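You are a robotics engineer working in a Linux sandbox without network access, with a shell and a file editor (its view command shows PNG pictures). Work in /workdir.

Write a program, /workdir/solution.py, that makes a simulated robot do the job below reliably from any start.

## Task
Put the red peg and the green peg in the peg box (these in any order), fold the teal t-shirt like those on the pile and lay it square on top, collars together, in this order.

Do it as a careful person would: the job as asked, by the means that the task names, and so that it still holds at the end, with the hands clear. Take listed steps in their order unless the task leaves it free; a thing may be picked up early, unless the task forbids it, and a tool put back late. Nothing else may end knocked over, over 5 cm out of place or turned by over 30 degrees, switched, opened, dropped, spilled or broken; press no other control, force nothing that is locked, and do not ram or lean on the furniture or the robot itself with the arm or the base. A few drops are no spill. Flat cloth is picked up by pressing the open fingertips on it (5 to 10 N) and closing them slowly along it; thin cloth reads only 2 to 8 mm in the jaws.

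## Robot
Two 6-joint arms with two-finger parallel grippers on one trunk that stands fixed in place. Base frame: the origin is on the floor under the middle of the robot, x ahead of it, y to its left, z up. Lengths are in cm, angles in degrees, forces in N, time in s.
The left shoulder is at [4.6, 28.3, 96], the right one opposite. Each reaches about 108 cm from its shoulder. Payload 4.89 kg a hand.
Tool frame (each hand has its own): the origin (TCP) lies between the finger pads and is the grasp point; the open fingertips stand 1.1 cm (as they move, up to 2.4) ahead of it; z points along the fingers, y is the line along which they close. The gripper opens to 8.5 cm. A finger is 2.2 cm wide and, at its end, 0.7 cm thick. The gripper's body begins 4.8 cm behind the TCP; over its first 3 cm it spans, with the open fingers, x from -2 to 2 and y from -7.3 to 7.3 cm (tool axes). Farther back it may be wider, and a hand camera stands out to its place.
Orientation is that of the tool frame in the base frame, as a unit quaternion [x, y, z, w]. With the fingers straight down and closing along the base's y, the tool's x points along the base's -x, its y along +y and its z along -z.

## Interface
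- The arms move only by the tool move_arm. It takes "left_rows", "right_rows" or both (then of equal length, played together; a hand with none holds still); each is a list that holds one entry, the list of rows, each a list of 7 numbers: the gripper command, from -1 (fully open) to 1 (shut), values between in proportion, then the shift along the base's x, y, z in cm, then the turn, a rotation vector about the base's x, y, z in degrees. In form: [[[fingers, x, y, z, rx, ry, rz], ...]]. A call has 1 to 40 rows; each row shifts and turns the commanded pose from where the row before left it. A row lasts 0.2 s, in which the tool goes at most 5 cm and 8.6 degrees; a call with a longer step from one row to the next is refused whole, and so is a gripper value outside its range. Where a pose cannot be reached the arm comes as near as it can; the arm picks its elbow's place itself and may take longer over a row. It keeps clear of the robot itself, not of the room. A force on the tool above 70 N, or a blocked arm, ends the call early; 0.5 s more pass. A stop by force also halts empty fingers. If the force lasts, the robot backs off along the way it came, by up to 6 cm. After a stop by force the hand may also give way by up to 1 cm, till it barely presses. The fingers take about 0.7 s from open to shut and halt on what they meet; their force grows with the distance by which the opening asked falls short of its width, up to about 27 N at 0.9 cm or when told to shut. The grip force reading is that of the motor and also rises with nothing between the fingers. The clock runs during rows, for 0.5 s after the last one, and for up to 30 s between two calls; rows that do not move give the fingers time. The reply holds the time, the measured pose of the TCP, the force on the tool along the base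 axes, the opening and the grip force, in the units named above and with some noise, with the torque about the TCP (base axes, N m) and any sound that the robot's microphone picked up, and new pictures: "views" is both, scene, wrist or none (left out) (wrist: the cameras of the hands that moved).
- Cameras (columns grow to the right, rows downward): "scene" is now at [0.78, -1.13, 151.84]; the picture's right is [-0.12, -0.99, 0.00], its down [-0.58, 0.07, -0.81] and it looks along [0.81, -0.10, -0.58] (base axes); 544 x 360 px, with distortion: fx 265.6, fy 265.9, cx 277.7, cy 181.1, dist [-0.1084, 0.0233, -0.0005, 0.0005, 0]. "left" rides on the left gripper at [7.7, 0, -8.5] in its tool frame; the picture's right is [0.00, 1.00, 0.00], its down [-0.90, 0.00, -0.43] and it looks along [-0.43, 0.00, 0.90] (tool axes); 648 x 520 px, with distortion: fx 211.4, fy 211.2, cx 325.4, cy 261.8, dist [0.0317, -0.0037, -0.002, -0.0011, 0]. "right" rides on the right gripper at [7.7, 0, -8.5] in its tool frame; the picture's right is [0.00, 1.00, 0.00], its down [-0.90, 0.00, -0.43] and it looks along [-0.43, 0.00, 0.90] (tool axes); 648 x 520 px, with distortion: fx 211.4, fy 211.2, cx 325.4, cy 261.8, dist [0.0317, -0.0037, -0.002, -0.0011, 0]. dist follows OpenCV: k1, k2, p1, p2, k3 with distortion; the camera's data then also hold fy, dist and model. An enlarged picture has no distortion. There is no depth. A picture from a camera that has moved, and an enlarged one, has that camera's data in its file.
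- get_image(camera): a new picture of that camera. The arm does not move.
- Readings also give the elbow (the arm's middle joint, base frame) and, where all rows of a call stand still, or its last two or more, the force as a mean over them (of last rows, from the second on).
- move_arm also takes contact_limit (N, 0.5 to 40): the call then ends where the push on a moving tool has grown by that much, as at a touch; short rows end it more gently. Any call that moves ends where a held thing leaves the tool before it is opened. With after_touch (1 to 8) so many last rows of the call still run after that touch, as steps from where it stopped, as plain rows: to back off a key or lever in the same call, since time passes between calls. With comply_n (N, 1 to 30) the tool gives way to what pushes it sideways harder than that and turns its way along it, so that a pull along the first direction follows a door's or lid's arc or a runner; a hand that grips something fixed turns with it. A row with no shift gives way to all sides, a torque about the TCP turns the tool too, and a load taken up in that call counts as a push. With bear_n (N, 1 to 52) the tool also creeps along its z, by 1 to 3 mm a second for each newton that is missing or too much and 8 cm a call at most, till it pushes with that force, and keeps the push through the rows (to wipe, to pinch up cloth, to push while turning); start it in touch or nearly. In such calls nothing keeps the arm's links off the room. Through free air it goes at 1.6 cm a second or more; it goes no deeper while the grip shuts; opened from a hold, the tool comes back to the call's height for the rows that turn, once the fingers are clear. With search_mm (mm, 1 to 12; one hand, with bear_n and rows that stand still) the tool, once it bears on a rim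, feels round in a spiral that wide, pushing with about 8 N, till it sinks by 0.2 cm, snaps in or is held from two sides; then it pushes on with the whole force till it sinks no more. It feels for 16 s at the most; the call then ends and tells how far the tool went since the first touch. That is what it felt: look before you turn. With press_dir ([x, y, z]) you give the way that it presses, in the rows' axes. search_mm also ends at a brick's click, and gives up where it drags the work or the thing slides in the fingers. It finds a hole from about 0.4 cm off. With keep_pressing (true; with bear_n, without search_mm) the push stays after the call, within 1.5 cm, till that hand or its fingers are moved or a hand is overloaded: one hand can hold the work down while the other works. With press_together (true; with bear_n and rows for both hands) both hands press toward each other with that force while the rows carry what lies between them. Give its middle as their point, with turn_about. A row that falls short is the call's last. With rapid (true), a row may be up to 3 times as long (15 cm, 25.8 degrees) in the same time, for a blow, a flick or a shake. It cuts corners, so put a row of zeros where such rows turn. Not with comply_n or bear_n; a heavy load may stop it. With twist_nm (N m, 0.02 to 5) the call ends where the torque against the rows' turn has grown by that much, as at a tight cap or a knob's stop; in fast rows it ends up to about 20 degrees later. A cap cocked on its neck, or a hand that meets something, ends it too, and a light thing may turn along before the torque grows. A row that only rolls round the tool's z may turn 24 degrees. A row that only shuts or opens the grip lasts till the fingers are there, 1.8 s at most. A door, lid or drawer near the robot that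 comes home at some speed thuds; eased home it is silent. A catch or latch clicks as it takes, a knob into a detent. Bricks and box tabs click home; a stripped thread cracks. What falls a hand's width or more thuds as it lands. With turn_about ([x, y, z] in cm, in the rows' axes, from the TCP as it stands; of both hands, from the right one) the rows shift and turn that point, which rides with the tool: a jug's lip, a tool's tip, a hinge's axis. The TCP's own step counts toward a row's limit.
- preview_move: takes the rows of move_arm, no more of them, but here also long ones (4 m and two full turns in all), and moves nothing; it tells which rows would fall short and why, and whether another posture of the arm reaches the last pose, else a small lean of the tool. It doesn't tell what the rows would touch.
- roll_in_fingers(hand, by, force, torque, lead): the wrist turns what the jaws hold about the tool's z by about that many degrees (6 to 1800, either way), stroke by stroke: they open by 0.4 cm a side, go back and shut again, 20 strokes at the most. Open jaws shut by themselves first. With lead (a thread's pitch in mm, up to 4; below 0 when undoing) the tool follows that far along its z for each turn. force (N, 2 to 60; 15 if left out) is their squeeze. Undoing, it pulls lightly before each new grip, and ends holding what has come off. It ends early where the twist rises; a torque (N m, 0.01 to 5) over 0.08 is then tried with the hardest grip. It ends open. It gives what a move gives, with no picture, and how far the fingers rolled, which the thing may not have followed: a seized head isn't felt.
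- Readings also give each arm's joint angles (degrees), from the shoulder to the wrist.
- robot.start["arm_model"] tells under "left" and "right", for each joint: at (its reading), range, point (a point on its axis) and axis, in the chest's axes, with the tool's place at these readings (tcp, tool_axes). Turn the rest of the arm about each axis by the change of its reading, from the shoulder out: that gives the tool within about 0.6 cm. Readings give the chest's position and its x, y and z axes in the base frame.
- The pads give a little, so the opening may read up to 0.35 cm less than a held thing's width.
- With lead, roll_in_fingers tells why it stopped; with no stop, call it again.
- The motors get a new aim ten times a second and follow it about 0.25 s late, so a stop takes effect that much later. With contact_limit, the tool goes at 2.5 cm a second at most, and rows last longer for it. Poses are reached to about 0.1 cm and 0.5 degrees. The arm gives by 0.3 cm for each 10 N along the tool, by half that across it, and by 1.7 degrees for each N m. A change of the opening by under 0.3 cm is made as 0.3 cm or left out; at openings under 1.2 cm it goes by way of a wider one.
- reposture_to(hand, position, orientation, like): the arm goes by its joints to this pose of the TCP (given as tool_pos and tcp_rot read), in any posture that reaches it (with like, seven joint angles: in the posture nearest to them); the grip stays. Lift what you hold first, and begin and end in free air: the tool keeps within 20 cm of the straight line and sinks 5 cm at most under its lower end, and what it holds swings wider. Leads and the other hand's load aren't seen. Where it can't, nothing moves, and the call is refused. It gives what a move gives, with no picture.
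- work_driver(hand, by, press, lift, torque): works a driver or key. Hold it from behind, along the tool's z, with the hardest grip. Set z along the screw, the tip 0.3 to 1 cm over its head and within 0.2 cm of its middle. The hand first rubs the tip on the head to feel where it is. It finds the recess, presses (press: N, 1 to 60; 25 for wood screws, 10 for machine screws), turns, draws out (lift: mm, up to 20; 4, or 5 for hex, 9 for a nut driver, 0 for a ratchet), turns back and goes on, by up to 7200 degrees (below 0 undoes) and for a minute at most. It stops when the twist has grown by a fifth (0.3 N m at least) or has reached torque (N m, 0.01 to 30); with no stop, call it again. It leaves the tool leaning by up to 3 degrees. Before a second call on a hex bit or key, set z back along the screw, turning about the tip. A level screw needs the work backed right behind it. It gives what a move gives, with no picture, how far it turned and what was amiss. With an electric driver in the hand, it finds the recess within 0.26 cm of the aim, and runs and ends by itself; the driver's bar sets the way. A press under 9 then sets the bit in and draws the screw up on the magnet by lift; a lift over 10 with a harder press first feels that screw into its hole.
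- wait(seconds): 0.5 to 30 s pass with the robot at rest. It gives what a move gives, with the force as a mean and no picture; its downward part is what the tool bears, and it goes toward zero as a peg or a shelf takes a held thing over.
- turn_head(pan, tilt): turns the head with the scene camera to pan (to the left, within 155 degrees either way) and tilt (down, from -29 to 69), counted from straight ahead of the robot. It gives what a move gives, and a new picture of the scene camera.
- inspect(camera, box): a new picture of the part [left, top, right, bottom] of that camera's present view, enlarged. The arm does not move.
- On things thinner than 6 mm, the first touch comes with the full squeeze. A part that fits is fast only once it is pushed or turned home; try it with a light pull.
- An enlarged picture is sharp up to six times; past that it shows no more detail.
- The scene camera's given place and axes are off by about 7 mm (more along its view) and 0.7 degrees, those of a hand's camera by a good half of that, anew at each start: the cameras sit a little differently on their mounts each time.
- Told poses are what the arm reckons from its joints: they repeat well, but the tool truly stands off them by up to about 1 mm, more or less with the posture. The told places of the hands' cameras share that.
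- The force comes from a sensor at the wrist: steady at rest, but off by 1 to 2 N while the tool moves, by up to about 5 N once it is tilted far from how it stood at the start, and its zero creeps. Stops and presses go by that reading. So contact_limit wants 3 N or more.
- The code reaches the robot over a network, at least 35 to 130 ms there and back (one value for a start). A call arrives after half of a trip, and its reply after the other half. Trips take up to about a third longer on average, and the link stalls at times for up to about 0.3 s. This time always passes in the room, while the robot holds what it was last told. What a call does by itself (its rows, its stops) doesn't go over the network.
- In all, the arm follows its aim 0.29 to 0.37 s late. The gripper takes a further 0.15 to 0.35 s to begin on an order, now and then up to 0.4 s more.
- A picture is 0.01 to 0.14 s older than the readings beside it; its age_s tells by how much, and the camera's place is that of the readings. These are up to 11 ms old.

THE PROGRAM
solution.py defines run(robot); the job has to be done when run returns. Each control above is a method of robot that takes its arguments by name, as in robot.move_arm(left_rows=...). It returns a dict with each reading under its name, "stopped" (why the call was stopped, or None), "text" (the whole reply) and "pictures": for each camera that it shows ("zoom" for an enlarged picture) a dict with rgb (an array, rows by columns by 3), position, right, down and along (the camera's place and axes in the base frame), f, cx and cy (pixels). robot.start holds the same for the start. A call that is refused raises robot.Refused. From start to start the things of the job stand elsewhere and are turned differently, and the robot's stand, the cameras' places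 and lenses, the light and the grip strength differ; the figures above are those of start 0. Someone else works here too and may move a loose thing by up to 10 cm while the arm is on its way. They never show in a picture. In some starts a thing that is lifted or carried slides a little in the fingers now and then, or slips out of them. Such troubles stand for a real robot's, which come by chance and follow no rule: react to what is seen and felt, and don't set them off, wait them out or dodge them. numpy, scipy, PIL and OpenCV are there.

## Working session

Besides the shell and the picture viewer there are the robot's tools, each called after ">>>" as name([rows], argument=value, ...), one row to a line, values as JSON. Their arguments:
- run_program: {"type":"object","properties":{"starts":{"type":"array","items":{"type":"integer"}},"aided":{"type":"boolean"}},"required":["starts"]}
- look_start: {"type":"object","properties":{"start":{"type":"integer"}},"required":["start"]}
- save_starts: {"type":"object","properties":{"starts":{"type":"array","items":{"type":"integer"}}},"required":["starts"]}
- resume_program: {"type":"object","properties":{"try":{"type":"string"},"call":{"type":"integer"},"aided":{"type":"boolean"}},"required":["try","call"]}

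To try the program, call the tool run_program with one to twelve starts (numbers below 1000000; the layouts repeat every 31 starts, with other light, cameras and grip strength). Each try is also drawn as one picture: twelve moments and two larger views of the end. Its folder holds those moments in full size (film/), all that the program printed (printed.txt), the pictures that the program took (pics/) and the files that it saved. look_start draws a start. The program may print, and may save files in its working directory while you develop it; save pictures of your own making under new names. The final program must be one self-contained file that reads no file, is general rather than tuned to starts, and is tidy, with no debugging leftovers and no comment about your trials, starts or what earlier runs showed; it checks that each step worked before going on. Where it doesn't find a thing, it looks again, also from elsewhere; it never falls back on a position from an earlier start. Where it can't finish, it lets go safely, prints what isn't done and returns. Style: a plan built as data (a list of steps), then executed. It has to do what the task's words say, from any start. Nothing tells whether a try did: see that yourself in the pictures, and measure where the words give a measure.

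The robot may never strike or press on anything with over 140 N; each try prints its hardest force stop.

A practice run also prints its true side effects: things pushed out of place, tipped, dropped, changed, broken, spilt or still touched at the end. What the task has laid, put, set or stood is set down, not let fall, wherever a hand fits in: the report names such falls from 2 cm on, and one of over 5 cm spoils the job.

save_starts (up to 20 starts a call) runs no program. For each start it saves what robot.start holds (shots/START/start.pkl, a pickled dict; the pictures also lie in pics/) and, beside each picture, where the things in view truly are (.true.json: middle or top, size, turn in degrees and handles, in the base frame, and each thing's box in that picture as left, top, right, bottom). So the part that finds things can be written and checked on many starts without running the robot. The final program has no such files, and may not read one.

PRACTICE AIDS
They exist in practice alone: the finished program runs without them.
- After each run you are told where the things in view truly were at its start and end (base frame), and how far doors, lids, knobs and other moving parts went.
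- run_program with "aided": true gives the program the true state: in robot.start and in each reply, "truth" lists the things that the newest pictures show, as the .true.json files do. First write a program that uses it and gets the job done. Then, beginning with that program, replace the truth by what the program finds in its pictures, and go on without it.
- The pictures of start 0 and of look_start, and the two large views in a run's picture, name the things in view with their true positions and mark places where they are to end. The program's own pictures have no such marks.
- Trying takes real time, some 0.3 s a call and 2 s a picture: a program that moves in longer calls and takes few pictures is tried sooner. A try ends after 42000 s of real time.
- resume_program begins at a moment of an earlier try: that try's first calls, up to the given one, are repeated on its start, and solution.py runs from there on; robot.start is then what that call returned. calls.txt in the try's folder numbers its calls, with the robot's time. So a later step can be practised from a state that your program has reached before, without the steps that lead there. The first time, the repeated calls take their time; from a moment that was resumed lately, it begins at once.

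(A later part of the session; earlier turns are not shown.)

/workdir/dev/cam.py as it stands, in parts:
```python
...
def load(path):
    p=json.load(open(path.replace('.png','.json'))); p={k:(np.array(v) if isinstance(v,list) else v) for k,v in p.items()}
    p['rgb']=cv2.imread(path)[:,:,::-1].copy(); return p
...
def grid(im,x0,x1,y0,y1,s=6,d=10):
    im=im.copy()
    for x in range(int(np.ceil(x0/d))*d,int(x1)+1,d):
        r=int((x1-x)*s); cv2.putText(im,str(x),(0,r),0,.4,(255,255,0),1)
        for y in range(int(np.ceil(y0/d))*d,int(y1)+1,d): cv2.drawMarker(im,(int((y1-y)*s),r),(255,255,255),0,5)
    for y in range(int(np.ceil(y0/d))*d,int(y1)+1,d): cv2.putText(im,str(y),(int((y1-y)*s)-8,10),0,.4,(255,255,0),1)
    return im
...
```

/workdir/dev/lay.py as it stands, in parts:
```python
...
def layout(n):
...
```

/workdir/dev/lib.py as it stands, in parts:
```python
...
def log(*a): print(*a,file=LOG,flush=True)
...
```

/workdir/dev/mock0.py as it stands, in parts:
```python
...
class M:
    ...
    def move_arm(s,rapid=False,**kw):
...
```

```bash
cd /workdir/dev; cat > p1_base.py <<'E'
"""Put two pegs in their box, fold a t-shirt and lay it on the pile of folded ones.

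The shirt is taken by a corner, stretched along its diagonal to bring out the shoulders, shaken out
face down and folded on the table.  Laying it on the pile takes both hands, so the pile is slid to
where both reach and is pushed back to its place afterwards.  Lengths are in cm, angles in degrees.
"""
from collections import Counter, namedtuple

import cv2
import numpy as np
from scipy import ndimage, optimize
from scipy.spatial.transform import Rotation

HANDS = ('left', 'right')
SIDE = {'left': 1, 'right': -1}
OTHER = {'left': 'right', 'right': 'left'}
UP = np.array([0.0, 0.0, 1.0])
OPEN = 8.5

USUAL_TABLE_HEIGHT = 75.0
WOOD = (0.26, -0.42)        # log(red / green) and log(blue / green) of a wooden top
PEG_THICKNESS = 1.6
BOX_HEIGHT = 3.5
PILE_HEIGHT = 6.2

# The shirt's pattern: t runs from the collar to the hem, s across.
SHIRT_LENGTH = 46.4
BODY_HALF_WIDTH = 17.0
DIAGONAL_HOLD = 51.0
SHOULDER_HOLD = 13.5
COLLAR_EDGE = [(4.6, -14.4), (0.0, -6.0), (1.5, -3.0), (2.0, 0.0), (1.5, 3.0), (0.0, 6.0), (4.6, 14.4)]

# The shake: (ahead of the farthest point, height) of the fingertips, one row each.
SHAKE = [(-11, 47), (-12, 46), (-27, 46), (-41, 46), (-28, 52), (-15, 46), (-2, 46), (-5, 52),
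         (-1, 39), (0, 24), (0, 10), (-1, 5)]


class Trouble(Exception):
    """A step did not work."""


# ---------------------------------------------------------------- geometry

def vec(*values):
    return np.array(values, float)


def heading(az):
    return vec(np.cos(np.radians(az)), np.sin(np.radians(az)), 0)


def azimuth(v):
    return float(np.degrees(np.arctan2(v[1], v[0])))


def wrap(angle, period=360):
    return (angle + period / 2) % period - period / 2


def gap(p, q):
    return float(np.hypot(p[0] - q[0], p[1] - q[1]))


def level(p, z):
    return vec(p[0], p[1], z)


def turn(axis, angle):
    return Rotation.from_rotvec(axis * angle, degrees=True)


class Frame:
    """A place on the table and a direction."""

    def __init__(self, origin, az):
        self.origin, self.az = np.array(origin, float), az
        self.x, self.y = heading(az), heading(az + 90)

    def at(self, ahead=0.0, left=0.0, up=0.0):
        return self.origin + ahead * self.x + left * self.y + up * UP

    def local(self, points):
        shift = np.asarray(points)[..., :2] - self.origin[:2]
        return np.stack([shift @ self.x[:2], shift @ self.y[:2]], -1)

    def moved(self, ahead=0.0, left=0.0, angle=0.0):
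        return Frame(self.at(ahead, left), self.az + angle)


class Rect(Frame):
    """A rectangle round its frame's origin."""

    def __init__(self, origin, az, length, width):
        super().__init__(origin, az)
        self.length, self.width = length, width

    def corners(self):
        return np.array([self.at(a * self.length / 2, b * self.width / 2)
                         for a, b in ((1, 1), (-1, 1), (-1, -1), (1, -1))])

    def placed(self, origin, az):
        return Rect(origin, az, self.length, self.width)

    def facing(self, az):
        """The same rectangle, with the one of its four directions that lies nearest to az."""
        quarters = round(wrap(az - self.az) / 90)
        size = (self.width, self.length) if quarters % 2 else (self.length, self.width)
        return Rect(self.origin, wrap(self.az + 90 * quarters), *size)


def collar_edge(s):
    return float(np.interp(s, [p[1] for p in COLLAR_EDGE], [p[0] for p in COLLAR_EDGE]))


# ---------------------------------------------------------------- arms

def tool(yaw, tilt=0.0, towards=None):
    """Fingers down and closing across yaw, their tips then swung by tilt towards a direction."""
    towards = yaw if towards is None else towards
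    return turn(heading(towards - 90), tilt) * turn(UP, yaw) * Rotation.from_quat([0, 1, 0, 0])


def tip_lead(opening):
    """How far the fingertips stand ahead of the grasp point."""
    return 2.4 - 1.3 * (opening / OPEN) ** 2.2


def corner_drop(rot):
    """How far a leaning fingertip's lower corner lies under its middle."""
    return 1.1 * abs(rot.as_matrix()[2, 0])


def arm_base(hand):
    return vec(6, 42 * SIDE[hand], 96)


def outward(hand, point):
    return azimuth(point - arm_base(hand))


def nearest_hand(point):
    return min(HANDS, key=lambda hand: gap(point, arm_base(hand)))


def margins(hand, tip, rot):
    """What the arm has to spare at this fingertip pose: in its stretch and in its joints' ranges."""
    upper, fore = 42.5, 39.2
    x_axis, _, z_axis = rot.as_matrix().T
    wrist = tip - 26.6 * z_axis - arm_base(hand)
    pan = azimuth(wrist) + SIDE[hand] * np.degrees(np.arcsin(13.4 / max(np.hypot(*wrist[:2]), 13.5)))
    link = np.cross(z_axis, heading(pan + 90))
    link /= max(np.linalg.norm(link), 1e-9)
    out, up = (wrist - 10 * link) @ heading(pan), (wrist - 10 * link)[2]
    span = np.hypot(out, up)
    elbow = np.arccos(np.clip((span ** 2 - upper ** 2 - fore ** 2) / (2 * upper * fore), -1, 1))
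    shoulder = np.arctan2(out, up) - np.arctan2(fore * np.sin(elbow), upper + fore * np.cos(elbow))
    pitch = shoulder + elbow + np.arctan2(link[2], link @ heading(pan))
    roll = np.arctan2(z_axis @ np.cross(link, x_axis), -link @ x_axis)
    spare = vec(112, 150, 273, 175) - np.degrees([shoulder, elbow, pitch, abs(roll)])
    return 81.5 - span, spare.min() / 3


def slack(hand, tip, rot):
    return min(margins(hand, tip, rot))


def stretched(hand, tip, rot):
    """This orientation, leaned outward as far as the arm's length calls for."""
    for tilt in range(0, 80):
        leaned = turn(heading(outward(hand, tip) - 90), tilt) * rot
        if margins(hand, tip, leaned)[0] > 0.6:
            return leaned
    return rot


def least_tilt(poses, least=0, most=34):
    """The smallest tilt at which all of poses(tilt), as (hand, tip, rot), can be reached; else None."""
    for tilt in np.arange(least, most + 1, 2.0):
        if all(slack(*pose) > 0.8 for pose in poses(tilt)):
            return tilt
    return None


def natural_yaw(hand, point, axis):
    """The direction along an axis that points away from the arm."""
    away = outward(hand, point) - 10 * SIDE[hand]
    return away + wrap(axis - away, 180)


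def upright(hand, points, axis, least=0, most=34):
    """An orientation that closes across the axis, with level fingertips, and reaches all points."""
    yaw = natural_yaw(hand, points[0], axis)
    tilt = least_tilt(lambda t: [(hand, p, tool(yaw, t)) for p in points], least, most)
    return None if tilt is None else tool(yaw, tilt)


def pair(frame, ahead, up, width, tilt=0.0, lean=0.0):
    """Both hands side by side, closing along the frame, tilted forward and leaning apart."""
    return {hand: (frame.at(ahead, SIDE[hand] * width / 2, up),
                   turn(frame.x, -SIDE[hand] * lean) * tool(frame.az - 90 * SIDE[hand], tilt, frame.az))
            for hand in HANDS}


def listed(key):
    return [(hand, *key[hand][:2]) for hand in HANDS if hand in key]


def jaws(opening, hands=HANDS, rows=1):
    return dict({hand: (None, None, opening) for hand in hands}, rows=rows)


def pause(rows=1):
    return {'rows': rows}


class Arms:
    """Moves the fingertips through keys: {hand: (tip, rot, opening), 'rows': at least, 'step': cm a row}.

    What a key leaves out stays as it is.
    """

    def __init__(self, robot):
        self.robot, self.reading = robot, robot.start
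        self.opening = {hand: robot.start[hand + '_opening'] for hand in HANDS}

    def rot(self, hand):
        return Rotation.from_quat(self.reading[hand + '_tcp_rot'])

    def tip(self, hand):
        return vec(*self.reading[hand + '_tool_pos']) + tip_lead(self.opening[hand]) * self.rot(hand).apply(UP)

    def width(self, hand):
        return self.reading[hand + '_opening']

    def holds(self, hand):
        return self.opening[hand] == 0 and self.width(hand) > 0.08

    def rows(self, keys):
        hands = [hand for hand in HANDS if any(hand in key for key in keys)]
        rows = {hand: [] for hand in hands}
        state = {hand: (self.tip(hand), self.rot(hand), self.opening[hand]) for hand in hands}
        for key in keys:
            count, step, legs = key.get('rows', 1), key.get('step', 4.9), {}
            for hand in hands:
                tip0, rot0, open0 = state[hand]
                asked = (*key.get(hand, ()), None, None, None)
                tip, rot, opening = (old if new is None else new for new, old in zip(asked, state[hand]))
                rot = stretched(hand, tip, rot)
                shift = tip - tip_lead(opening) * rot.apply(UP) - tip0 + tip_lead(open0) * rot0.apply(UP)
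                twist = (rot * rot0.inv()).as_rotvec(degrees=True)
                legs[hand], state[hand] = (open0, opening, shift, twist), (tip, rot, opening)
                count = max(count, int(np.ceil(np.linalg.norm(shift) / step)),
                            int(np.ceil(np.linalg.norm(twist) / (1.7 * max(step, 5)))))
            for hand, (open0, opening, shift, twist) in legs.items():
                for width in np.linspace(open0, opening, count + 1)[1:]:
                    grip = np.clip(1 - 2 * width / OPEN, -1, 1)
                    rows[hand].append([float(x) for x in (grip, *shift / count, *twist / count)])
        return rows, state

    def move(self, *keys, feel=None):
        """Play the keys.  With feel (N) the move may end at a touch; tells whether it did."""
        rows, goal = self.rows(keys)
        options = {'contact_limit': feel} if feel else {}
        if any(key.get('step', 0) > 5 for key in keys):
            options['rapid'] = True
        for first in range(0, len(next(iter(rows.values()))), 40):
            part = {hand + '_rows': [own[first:first + 40]] for hand, own in rows.items()}
            self.reading = self.robot.move_arm(**part, **options)
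            if self.reading['stopped']:
                break
        before = dict(self.opening)
        self.opening.update({hand: goal[hand][2] for hand in goal})
        missed = any(np.linalg.norm(self.tip(hand) - goal[hand][0]) > 2.5 for hand in goal)
        if self.reading['stopped'] or missed:
            for hand in goal:
                shut = self.width(hand) < 2.2 and 0 in (before[hand], goal[hand][2])
                self.opening[hand] = 0 if shut else self.width(hand)
            if not (feel and self.reading['stopped']):
                raise Trouble(self.reading['stopped'] or 'an arm fell short of its aim')
        return bool(self.reading['stopped'])
E
cat > p2_vision.py <<'E'


# ---------------------------------------------------------------- pictures

def project(picture, points):
    shift = points - np.asarray(picture['position'])
    depth = shift @ np.asarray(picture['along'])
    x, y = (shift @ np.asarray(picture[axis]) / np.maximum(depth, 1e-3) for axis in ('right', 'down'))
    r2 = np.minimum(x * x + y * y, 10)
    if picture.get('dist') is not None:
        k1, k2, p1, p2, k3 = picture['dist']
        gain = 1 + k1 * r2 + k2 * r2 ** 2 + k3 * r2 ** 3
        x, y = (x * gain + 2 * p1 * x * y + p2 * (r2 + 2 * x * x),
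                y * gain + p1 * (r2 + 2 * y * y) + 2 * p2 * x * y)
    pixels = np.stack([picture['f'] * x + picture['cx'], picture.get('fy', picture['f']) * y + picture['cy']], -1)
    pixels[(depth <= 0) | (r2 > 4.5)] = -1000
    return pixels.astype(np.float32)


def chroma(rgb):
    logs = np.log(rgb.astype(np.float32) + 4)
    return np.stack([logs[..., 0] - logs[..., 1], logs[..., 2] - logs[..., 1], logs[..., 1]], -1)


def disc(radius):
    size = 2 * int(round(radius)) + 1
    return cv2.getStructuringElement(cv2.MORPH_ELLIPSE, (size, size))


class Plan:
    """A picture redrawn from above at one height, and sorted into colours measured against the table's."""

    def __init__(self, picture, centre, z, half=45, scale=4):
        self.scale, self.z = scale, z
        self.corner = vec(centre[0], centre[1]) - half + 0.5 / scale
        steps = np.arange(int(2 * half * scale)) / scale
        self.grid = np.stack(np.meshgrid(self.corner[0] + steps, self.corner[1] + steps, indexing='ij'), -1)
        pixels = project(picture, np.dstack([self.grid, np.full(self.grid.shape[:2], z)]))
        rgb = cv2.GaussianBlur(np.ascontiguousarray(picture['rgb']), (3, 3), 0.7)
        inside = ((pixels > 1) & (pixels < vec(rgb.shape[1], rgb.shape[0]) - 2)).all(-1)
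        sample = chroma(rgb[::4, ::4]).reshape(-1, 3)
        wood = sample[(np.abs(sample[:, :2] - WOOD) < 0.12).all(-1)]
        wood = np.median(wood, 0) if len(wood) > 50 else vec(*WOOD, 4.8)
        a, b, light = np.moveaxis(chroma(cv2.remap(rgb, pixels, None, cv2.INTER_LINEAR)) - wood, -1, 0)
        grey = (a > -0.42) & (a < -0.09) & (b > 0.17) & (b < 0.6)
        self.seen = inside & ~self.grown(self.cleaned(grey & (light < -0.95), 0.5), 0.8)
        self.table = inside & (np.abs(a) < 0.12) & (np.abs(b) < 0.14)
        self.blue = inside & (a < -0.3) & (b > 0.66)
        self.teal = inside & (a < -0.4) & (b > 0.2) & (b < 0.66) & (b < 0.1 - 0.85 * a) & (light > -1.3)
        self.red = inside & (a > 0.28) & (b > -0.15)
        self.green = inside & (a < -0.33) & (b < 0.12)
        self.white = inside & grey & (light > -0.5)

    def grown(self, mask, radius):
        return cv2.dilate(mask.astype(np.uint8), disc(radius * self.scale)) > 0

    def cleaned(self, mask, radius):
        return cv2.morphologyEx(mask.astype(np.uint8), cv2.MORPH_OPEN, disc(radius * self.scale)) > 0

    def closed(self, mask, radius):
        return ndimage.binary_fill_holes(~self.cleaned(~mask, radius))

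    def area(self, mask):
        return mask.sum() / self.scale ** 2

    def blobs(self, mask, least, most):
        labels, _ = ndimage.label(mask)
        areas = np.bincount(labels.ravel()) / self.scale ** 2
        return [labels == i for i in np.argsort(-areas) if i and least <= areas[i] <= most][:12]

    def rim_share(self, blob, mask):
        rim = self.grown(blob, 2.2) & ~self.grown(blob, 1.0) & self.seen
        return mask[rim].mean() if rim.any() else 0.0

    def contour(self, blob):
        line = max(cv2.findContours(blob.astype(np.uint8), cv2.RETR_EXTERNAL, cv2.CHAIN_APPROX_NONE)[0], key=len)
        return line[:, 0, ::-1] / self.scale + self.corner

    def rect(self, blob, z):
        (x, y), (length, width), az = cv2.minAreaRect(self.contour(blob).astype(np.float32))
        return Rect((x, y, z), az, length + 1 / self.scale, width + 1 / self.scale)

    def read(self, field, points):
        cells = (points - self.corner) * self.scale
        return ndimage.map_coordinates(field, [cells[..., 0], cells[..., 1]], order=1, mode='nearest')

    def fit(self, blob, line, guesses, z, usable=None):
        """Lay a line (the blob on its right) on the blob's edge; gives its frame and the mean misfit."""
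        inward = ndimage.distance_transform_edt(blob) - ndimage.distance_transform_edt(~blob) - blob + 0.5
        inward /= self.scale
        weight = (self.seen if usable is None else self.seen & usable).astype(float)
        points, normals = sampled(line)
        offsets = vec(0, 1.5, -1.5)[:, None]
        probes = points + offsets[..., None] * normals

        def misfit(poses):
            x, y, angle = (poses[..., i, None, None] for i in range(3))
            cos, sin = np.cos(angle / 15), np.sin(angle / 15)
            places = np.stack([x + cos * probes[..., 0] - sin * probes[..., 1],
                               y + sin * probes[..., 0] + cos * probes[..., 1]], -1)
            errors = np.minimum(np.abs(self.read(inward, places) - 0.9 * offsets), 1.5)
            counts = self.read(weight, places)
            return (errors * counts + 0.4 * (1 - counts)).mean((-1, -2))

        starts = np.array([[*guess.origin[:2], 15 * np.radians(guess.az)] for guess in guesses])
        simplex = np.vstack([np.zeros(3), 0.8 * np.eye(3)])
        best = min((optimize.minimize(misfit, start, method='Nelder-Mead',
                                      options={'xatol': 0.05, 'fatol': 0.003, 'initial_simplex': start + simplex})
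                    for start in starts[np.argsort(misfit(starts))[:5]]), key=lambda result: result.fun)
        return Frame((*best.x[:2], z), wrap(np.degrees(best.x[2] / 15))), float(best.fun)


def sampled(line):
    """Points about 1 cm apart along a line, and the normals to its right."""
    points, normals = [], []
    for start, end in zip(np.array(line[:-1]), np.array(line[1:])):
        length = np.linalg.norm(end - start)
        count = max(int(round(length)), 1)
        points += [start + (end - start) * (i + 0.5) / count for i in range(count)]
        normals += [vec(end[1] - start[1], start[0] - end[0]) / length] * count
    return np.array(points), np.array(normals)


def rect_line(rect):
    a, b = rect.length / 2, rect.width / 2
    return [(-a, -b), (-a, b), (a, b), (a, -b), (-a, -b)]


def shirt_line(half_width, sides_from):
    """The collar's edge out to a half width, then the sides from sides_from on, and the hem."""
    top = [(collar_edge(s), s) for s in np.linspace(-1, 1, 21) * min(half_width, 14.4)]
    return top, [(sides_from, half_width), (SHIRT_LENGTH, half_width), (SHIRT_LENGTH, -half_width),
                 (sides_from, -half_width)]


def see_shirt(plan):
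    cloth = plan.cleaned(plan.teal, 0.5)
    blobs = [blob for blob in plan.blobs(cloth, 60, 6000) if plan.rim_share(blob, plan.table | plan.white) > 0.4]
    blobs.sort(key=lambda blob: plan.rim_share(blob, plan.table) < 0.25)
    if not blobs:
        return None
    print_patch = plan.grown(plan.red, 0.6) & plan.closed(blobs[0], 5) & ~plan.table
    return ndimage.binary_fill_holes(blobs[0] | print_patch)


def see_box(plan, z):
    blobs = [blob for blob in plan.blobs(plan.closed(plan.blue, 0.7), 70, 330) if plan.rim_share(blob, plan.table) > 0.4]
    return plan.rect(blobs[0], z) if blobs else None


def see_pile(plan, z):
    """The top shirt of the pile, pointing from its print to its collar."""
    for blob in plan.blobs(plan.cleaned(plan.closed(plan.cleaned(plan.white, 0.4) | plan.red, 0.6), 2), 280, 800):
        if plan.rim_share(blob, plan.table) > 0.3 and plan.area(blob & plan.red) > 5:
            rect = plan.rect(blob, z)
            return rect.facing(azimuth(rect.origin[:2] - plan.grid[blob & plan.red].mean(0)))
    return None


def see_peg(plan, colour, z):
    found = []
    for blob in plan.blobs(~plan.cleaned(~getattr(plan, colour), 0.4), 2.5, 32):
        points = plan.grid[blob]
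        axis = np.linalg.eigh(np.cov(points.T))[1][:, 1]
        spans = Frame(points.mean(0), azimuth(axis)).local(points)
        (near, right), (far, left) = np.percentile(spans, [1, 99], axis=0)
        bare = plan.rim_share(blob, plan.table | plan.blue | plan.green | plan.red)
        if 4 < far - near < 11 and left - right < 5 and plan.rim_share(blob, plan.white) < 0.25:
            middle = points.mean(0) + axis * (near + far) / 2
            found.append((bare - 0.1 * abs(far - near - 7), Frame((*middle, z), azimuth(axis))))
    return max(found, key=lambda item: item[0])[1] if found else None


def see_edge(plan, near):
    """The table's edge on the robot's side, as a frame abreast of a point on the table, facing inward."""
    top = max(plan.blobs(plan.cleaned(plan.closed(plan.table, 0.8), 1), 500, 1e5), key=np.sum, default=None)
    if top is None:
        return None
    points = plan.contour(top)
    points = points[plan.read(plan.grown(~plan.seen, 1.5).astype(float), points) == 0] - near[:2]
    best = (0, None, None)
    for az in azimuth(near) + np.arange(-70, 70, 0.5):
        depths = points @ heading(az)[:2]
        counts, bins = np.histogram(depths, np.arange(-60, -2, 0.5))
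        counts = counts[1:] + counts[:-1]
        if counts.max() > best[0]:
            best = (counts.max(), az, np.abs(depths - bins[counts.argmax() + 1]) < 0.7)
    if best[0] < 25 * plan.scale:
        return None
    inliers = points[best[2]]
    az = best[1] + wrap(azimuth(np.linalg.eigh(np.cov(inliers.T))[1][:, 0]) - best[1], 180)
    return Frame(level(near, plan.z) + heading(az) * (inliers.mean(0) @ heading(az)[:2]), az)
E
cat p1_base.py p2_vision.py > core.py; cat > t_vis.py <<'E'
from core import *
import pickle,glob,time,cam
from lay import layout
def tr(p,n):
    c=[t for t in p['truth'] or [] if t['name']==n]; return max(c,key=lambda t:t['centre'][2]) if c else None
def err(f,t,per,off=0): return None if f is None else '?' if t is None else (np.round(f.origin[:2]-t['centre'][:2],1).tolist(),round(wrap(f.az-t['yaw']-off,per)))
for s in (0,5,11,14,21,22):
    th,o,eu,ev,a=layout(s); heap=vec(*th['teal t-shirt']['centre'])
    for n in ('scene','teal','red','green'):
        try: p=pickle.load(open(f'../runs/010_start{s}/{n}.pkl','rb'))
        except Exception: continue
        t0=time.time(); big=n=='scene'; mk=lambda z:Plan(p,heap,z,*((70,2) if big else (55,3)))
        P=mk(74.8); sh=see_shirt(P); e=see_edge(mk(74),heap); b=see_box(mk(77.5),74); pl=see_pile(mk(79.3),74)
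        print(s,n,'sh',None if sh is None else np.round(P.grid[sh].mean(0)-heap[:2],1),'edge',e and (round((e.origin[:2]-o)@eu,1),round(e.az-a,1)),'red',err(see_peg(P,'red',74),th.get('red peg'),180),'grn',err(see_peg(P,'green',74),th.get('green peg'),180),'box',err(b,th.get('peg box'),90),b and (round(b.length),round(b.width)),'pile',err(pl,th.get('folded t-shirt'),360,90),pl and (round(pl.length),round(pl.width)),round(time.time()-t0,1))
E
python3 t_vis.py | sed 's/np.float64//g; s/, /,/g'
```

```text
0 scene sh [ 3.2 -1.3] edge ((-2.5),(3.4)) red ([2.5,-0.9],0) grn ([3.2,-1.8],-4) box ([-0.1,-1.1],0) (16,11) pile ? (25,22) 0.1
0 teal sh [-0.4  0.7] edge ((21.4),(-46.5)) red ([-0.2,0.7],0) grn ([0.1,0.1],0) box ([-0.4,-0.5],1) (15,14) pile None None 0.1
0 red sh [1.  0.3] edge ((0.8),(0.3)) red ([0.1,0.5],1) grn ([0.3,-1.1],-4) box ([-0.6,1.0],1) (15,12) pile None None 0.1
0 green sh [-0.4  1.8] edge ((1.1),(0.4)) red ([-0.1,1.0],0) grn ([0.3,0.4],0) box ([1.3,-3.5],19) (17,9) pile ? (25,22) 0.1
5 scene sh [ 0.2 -0.3] edge ((-2.9),(1.7)) red ([0.4,-0.5],-1) grn ([0.5,-0.4],1) box ([-1.8,-1.4],0) (12,14) pile ([-0.9,0.1],-1) (23,22) 0.1
5 teal sh [-0.8 -0.1] edge None red ([-0.2,-0.3],1) grn ([-0.4,-0.3],-1) box ([-0.6,-1.8],0) (13,13) pile None None 0.1
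5 red sh [-0.5 -0.5] edge ((1.2),(0.7)) red ([0.1,-0.4],0) grn ([0.1,-0.9],-3) box ([-0.4,-0.6],1) (12,13) pile None None 0.1
5 green sh [-1.   0.5] edge None red ([-0.2,-0.1],5) grn ([-0.1,-0.2],0) box ([2.2,-4.8],-16) (15,8) pile ([-0.4,-0.1],-2) (23,22) 0.1
11 scene sh [0.6 0.1] edge ((-2.0),(0.7)) red None grn ([0.4,0.1],-1) box ([-1.5,0.3],-1) (15,11) pile ? (24,22) 0.1
11 teal sh [-0.4 -0.5] edge ((24.5),(-90.0)) red ([0.2,-0.6],-2) grn ([0.1,-0.5],-1) box ([0.0,-1.7],0) (13,12) pile ? (24,23) 0.1
11 red sh [ 0.7 -1.3] edge ((1.4),(-0.2)) red ([0.5,-0.5],0) grn ([0.1,-0.5],-4) box ([-0.4,-0.8],-1) (14,11) pile None None 0.1
11 green sh [-1.1  0.4] edge ((1.3),(-0.2)) red ([0.2,-0.9],2) grn ([0.1,-0.6],0) box ([-0.9,-2.6],-1) (15,13) pile ? (24,21) 0.1
14 scene sh [-0.1  0.5] edge ((-2.6),(0.7)) red ([-0.8,0.5],1) grn ([-0.0,0.2],4) box ([-3.0,0.3],1) (11,15) pile ([-1.1,0.8],-1) (24,22) 0.1
14 teal sh [-0.2  0. ] edge ((1.0),(0.0)) red ([-0.2,0.2],2) grn ([0.3,-0.8],-2) box ([-0.1,-1.1],0) (14,13) pile None None 0.1
14 red sh [2.6 4.3] edge ((0.8),(0.2)) red ([-0.4,0.7],-1) grn ([-0.5,0.5],-6) box ([-1.2,0.8],0) (11,14) pile None None 0.1
14 green sh [-0.3  1.4] edge ((1.0),(0.6)) red None grn ([0.3,-0.4],0) box ([-0.5,-1.7],1) (15,13) pile ([-0.1,-0.8],2) (23,22) 0.1
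21 scene sh [2. 2.] edge ((0.0),(-0.0)) red ([1.1,1.6],4) grn ([1.4,1.0],3) box ([-0.3,1.1],1) (16,11) pile ([1.0,1.0],-2) (24,22) 0.1
21 teal sh [-0.5 -0.4] edge ((1.3),(0.1)) red None grn ([-0.0,-0.9],-1) box ([-0.5,-0.8],2) (14,12) pile ([1.4,-1.8],7) (23,23) 0.1
21 red sh [ 1.3 -3.4] edge ((0.7),(-0.1)) red ([0.3,-0.5],0) grn ([0.5,-1.2],-4) box ([-0.8,-0.4],1) (15,11) pile None None 0.1
21 green sh [ 0.8 -0.7] edge ((0.9),(-0.1)) red ([-0.2,0.7],-2) grn ([-0.2,0.4],1) box None None pile ([-0.6,0.5],-2) (23,21) 0.1
22 scene sh [ 1.5 -0.7] edge ((-18.1),(-34.9)) red ([0.0,-0.7],4) grn ([0.2,-1.0],3) box ([-2.5,-0.4],0) (14,13) pile ([0.7,-1.5],1) (23,22) 0.1
22 teal sh [0.5 0.9] edge ((2.4),(0.7)) red ([0.5,-0.6],0) grn ([1.0,-0.2],0) box ([-1.1,-1.4],0) (13,13) pile None None 0.1
22 red sh [0.8 0.3] edge ((1.6),(-0.0)) red ([0.7,0.3],0) grn ([1.4,1.9],0) box ([-0.7,-0.1],1) (12,13) pile None None 0.1
22 green sh [1.1 1.7] edge ((1.5),(0.1)) red None grn ([0.6,0.1],0) box ([-2.2,-2.5],-3) (14,10) pile ([1.4,3.3],5) (23,16) 0.1
```

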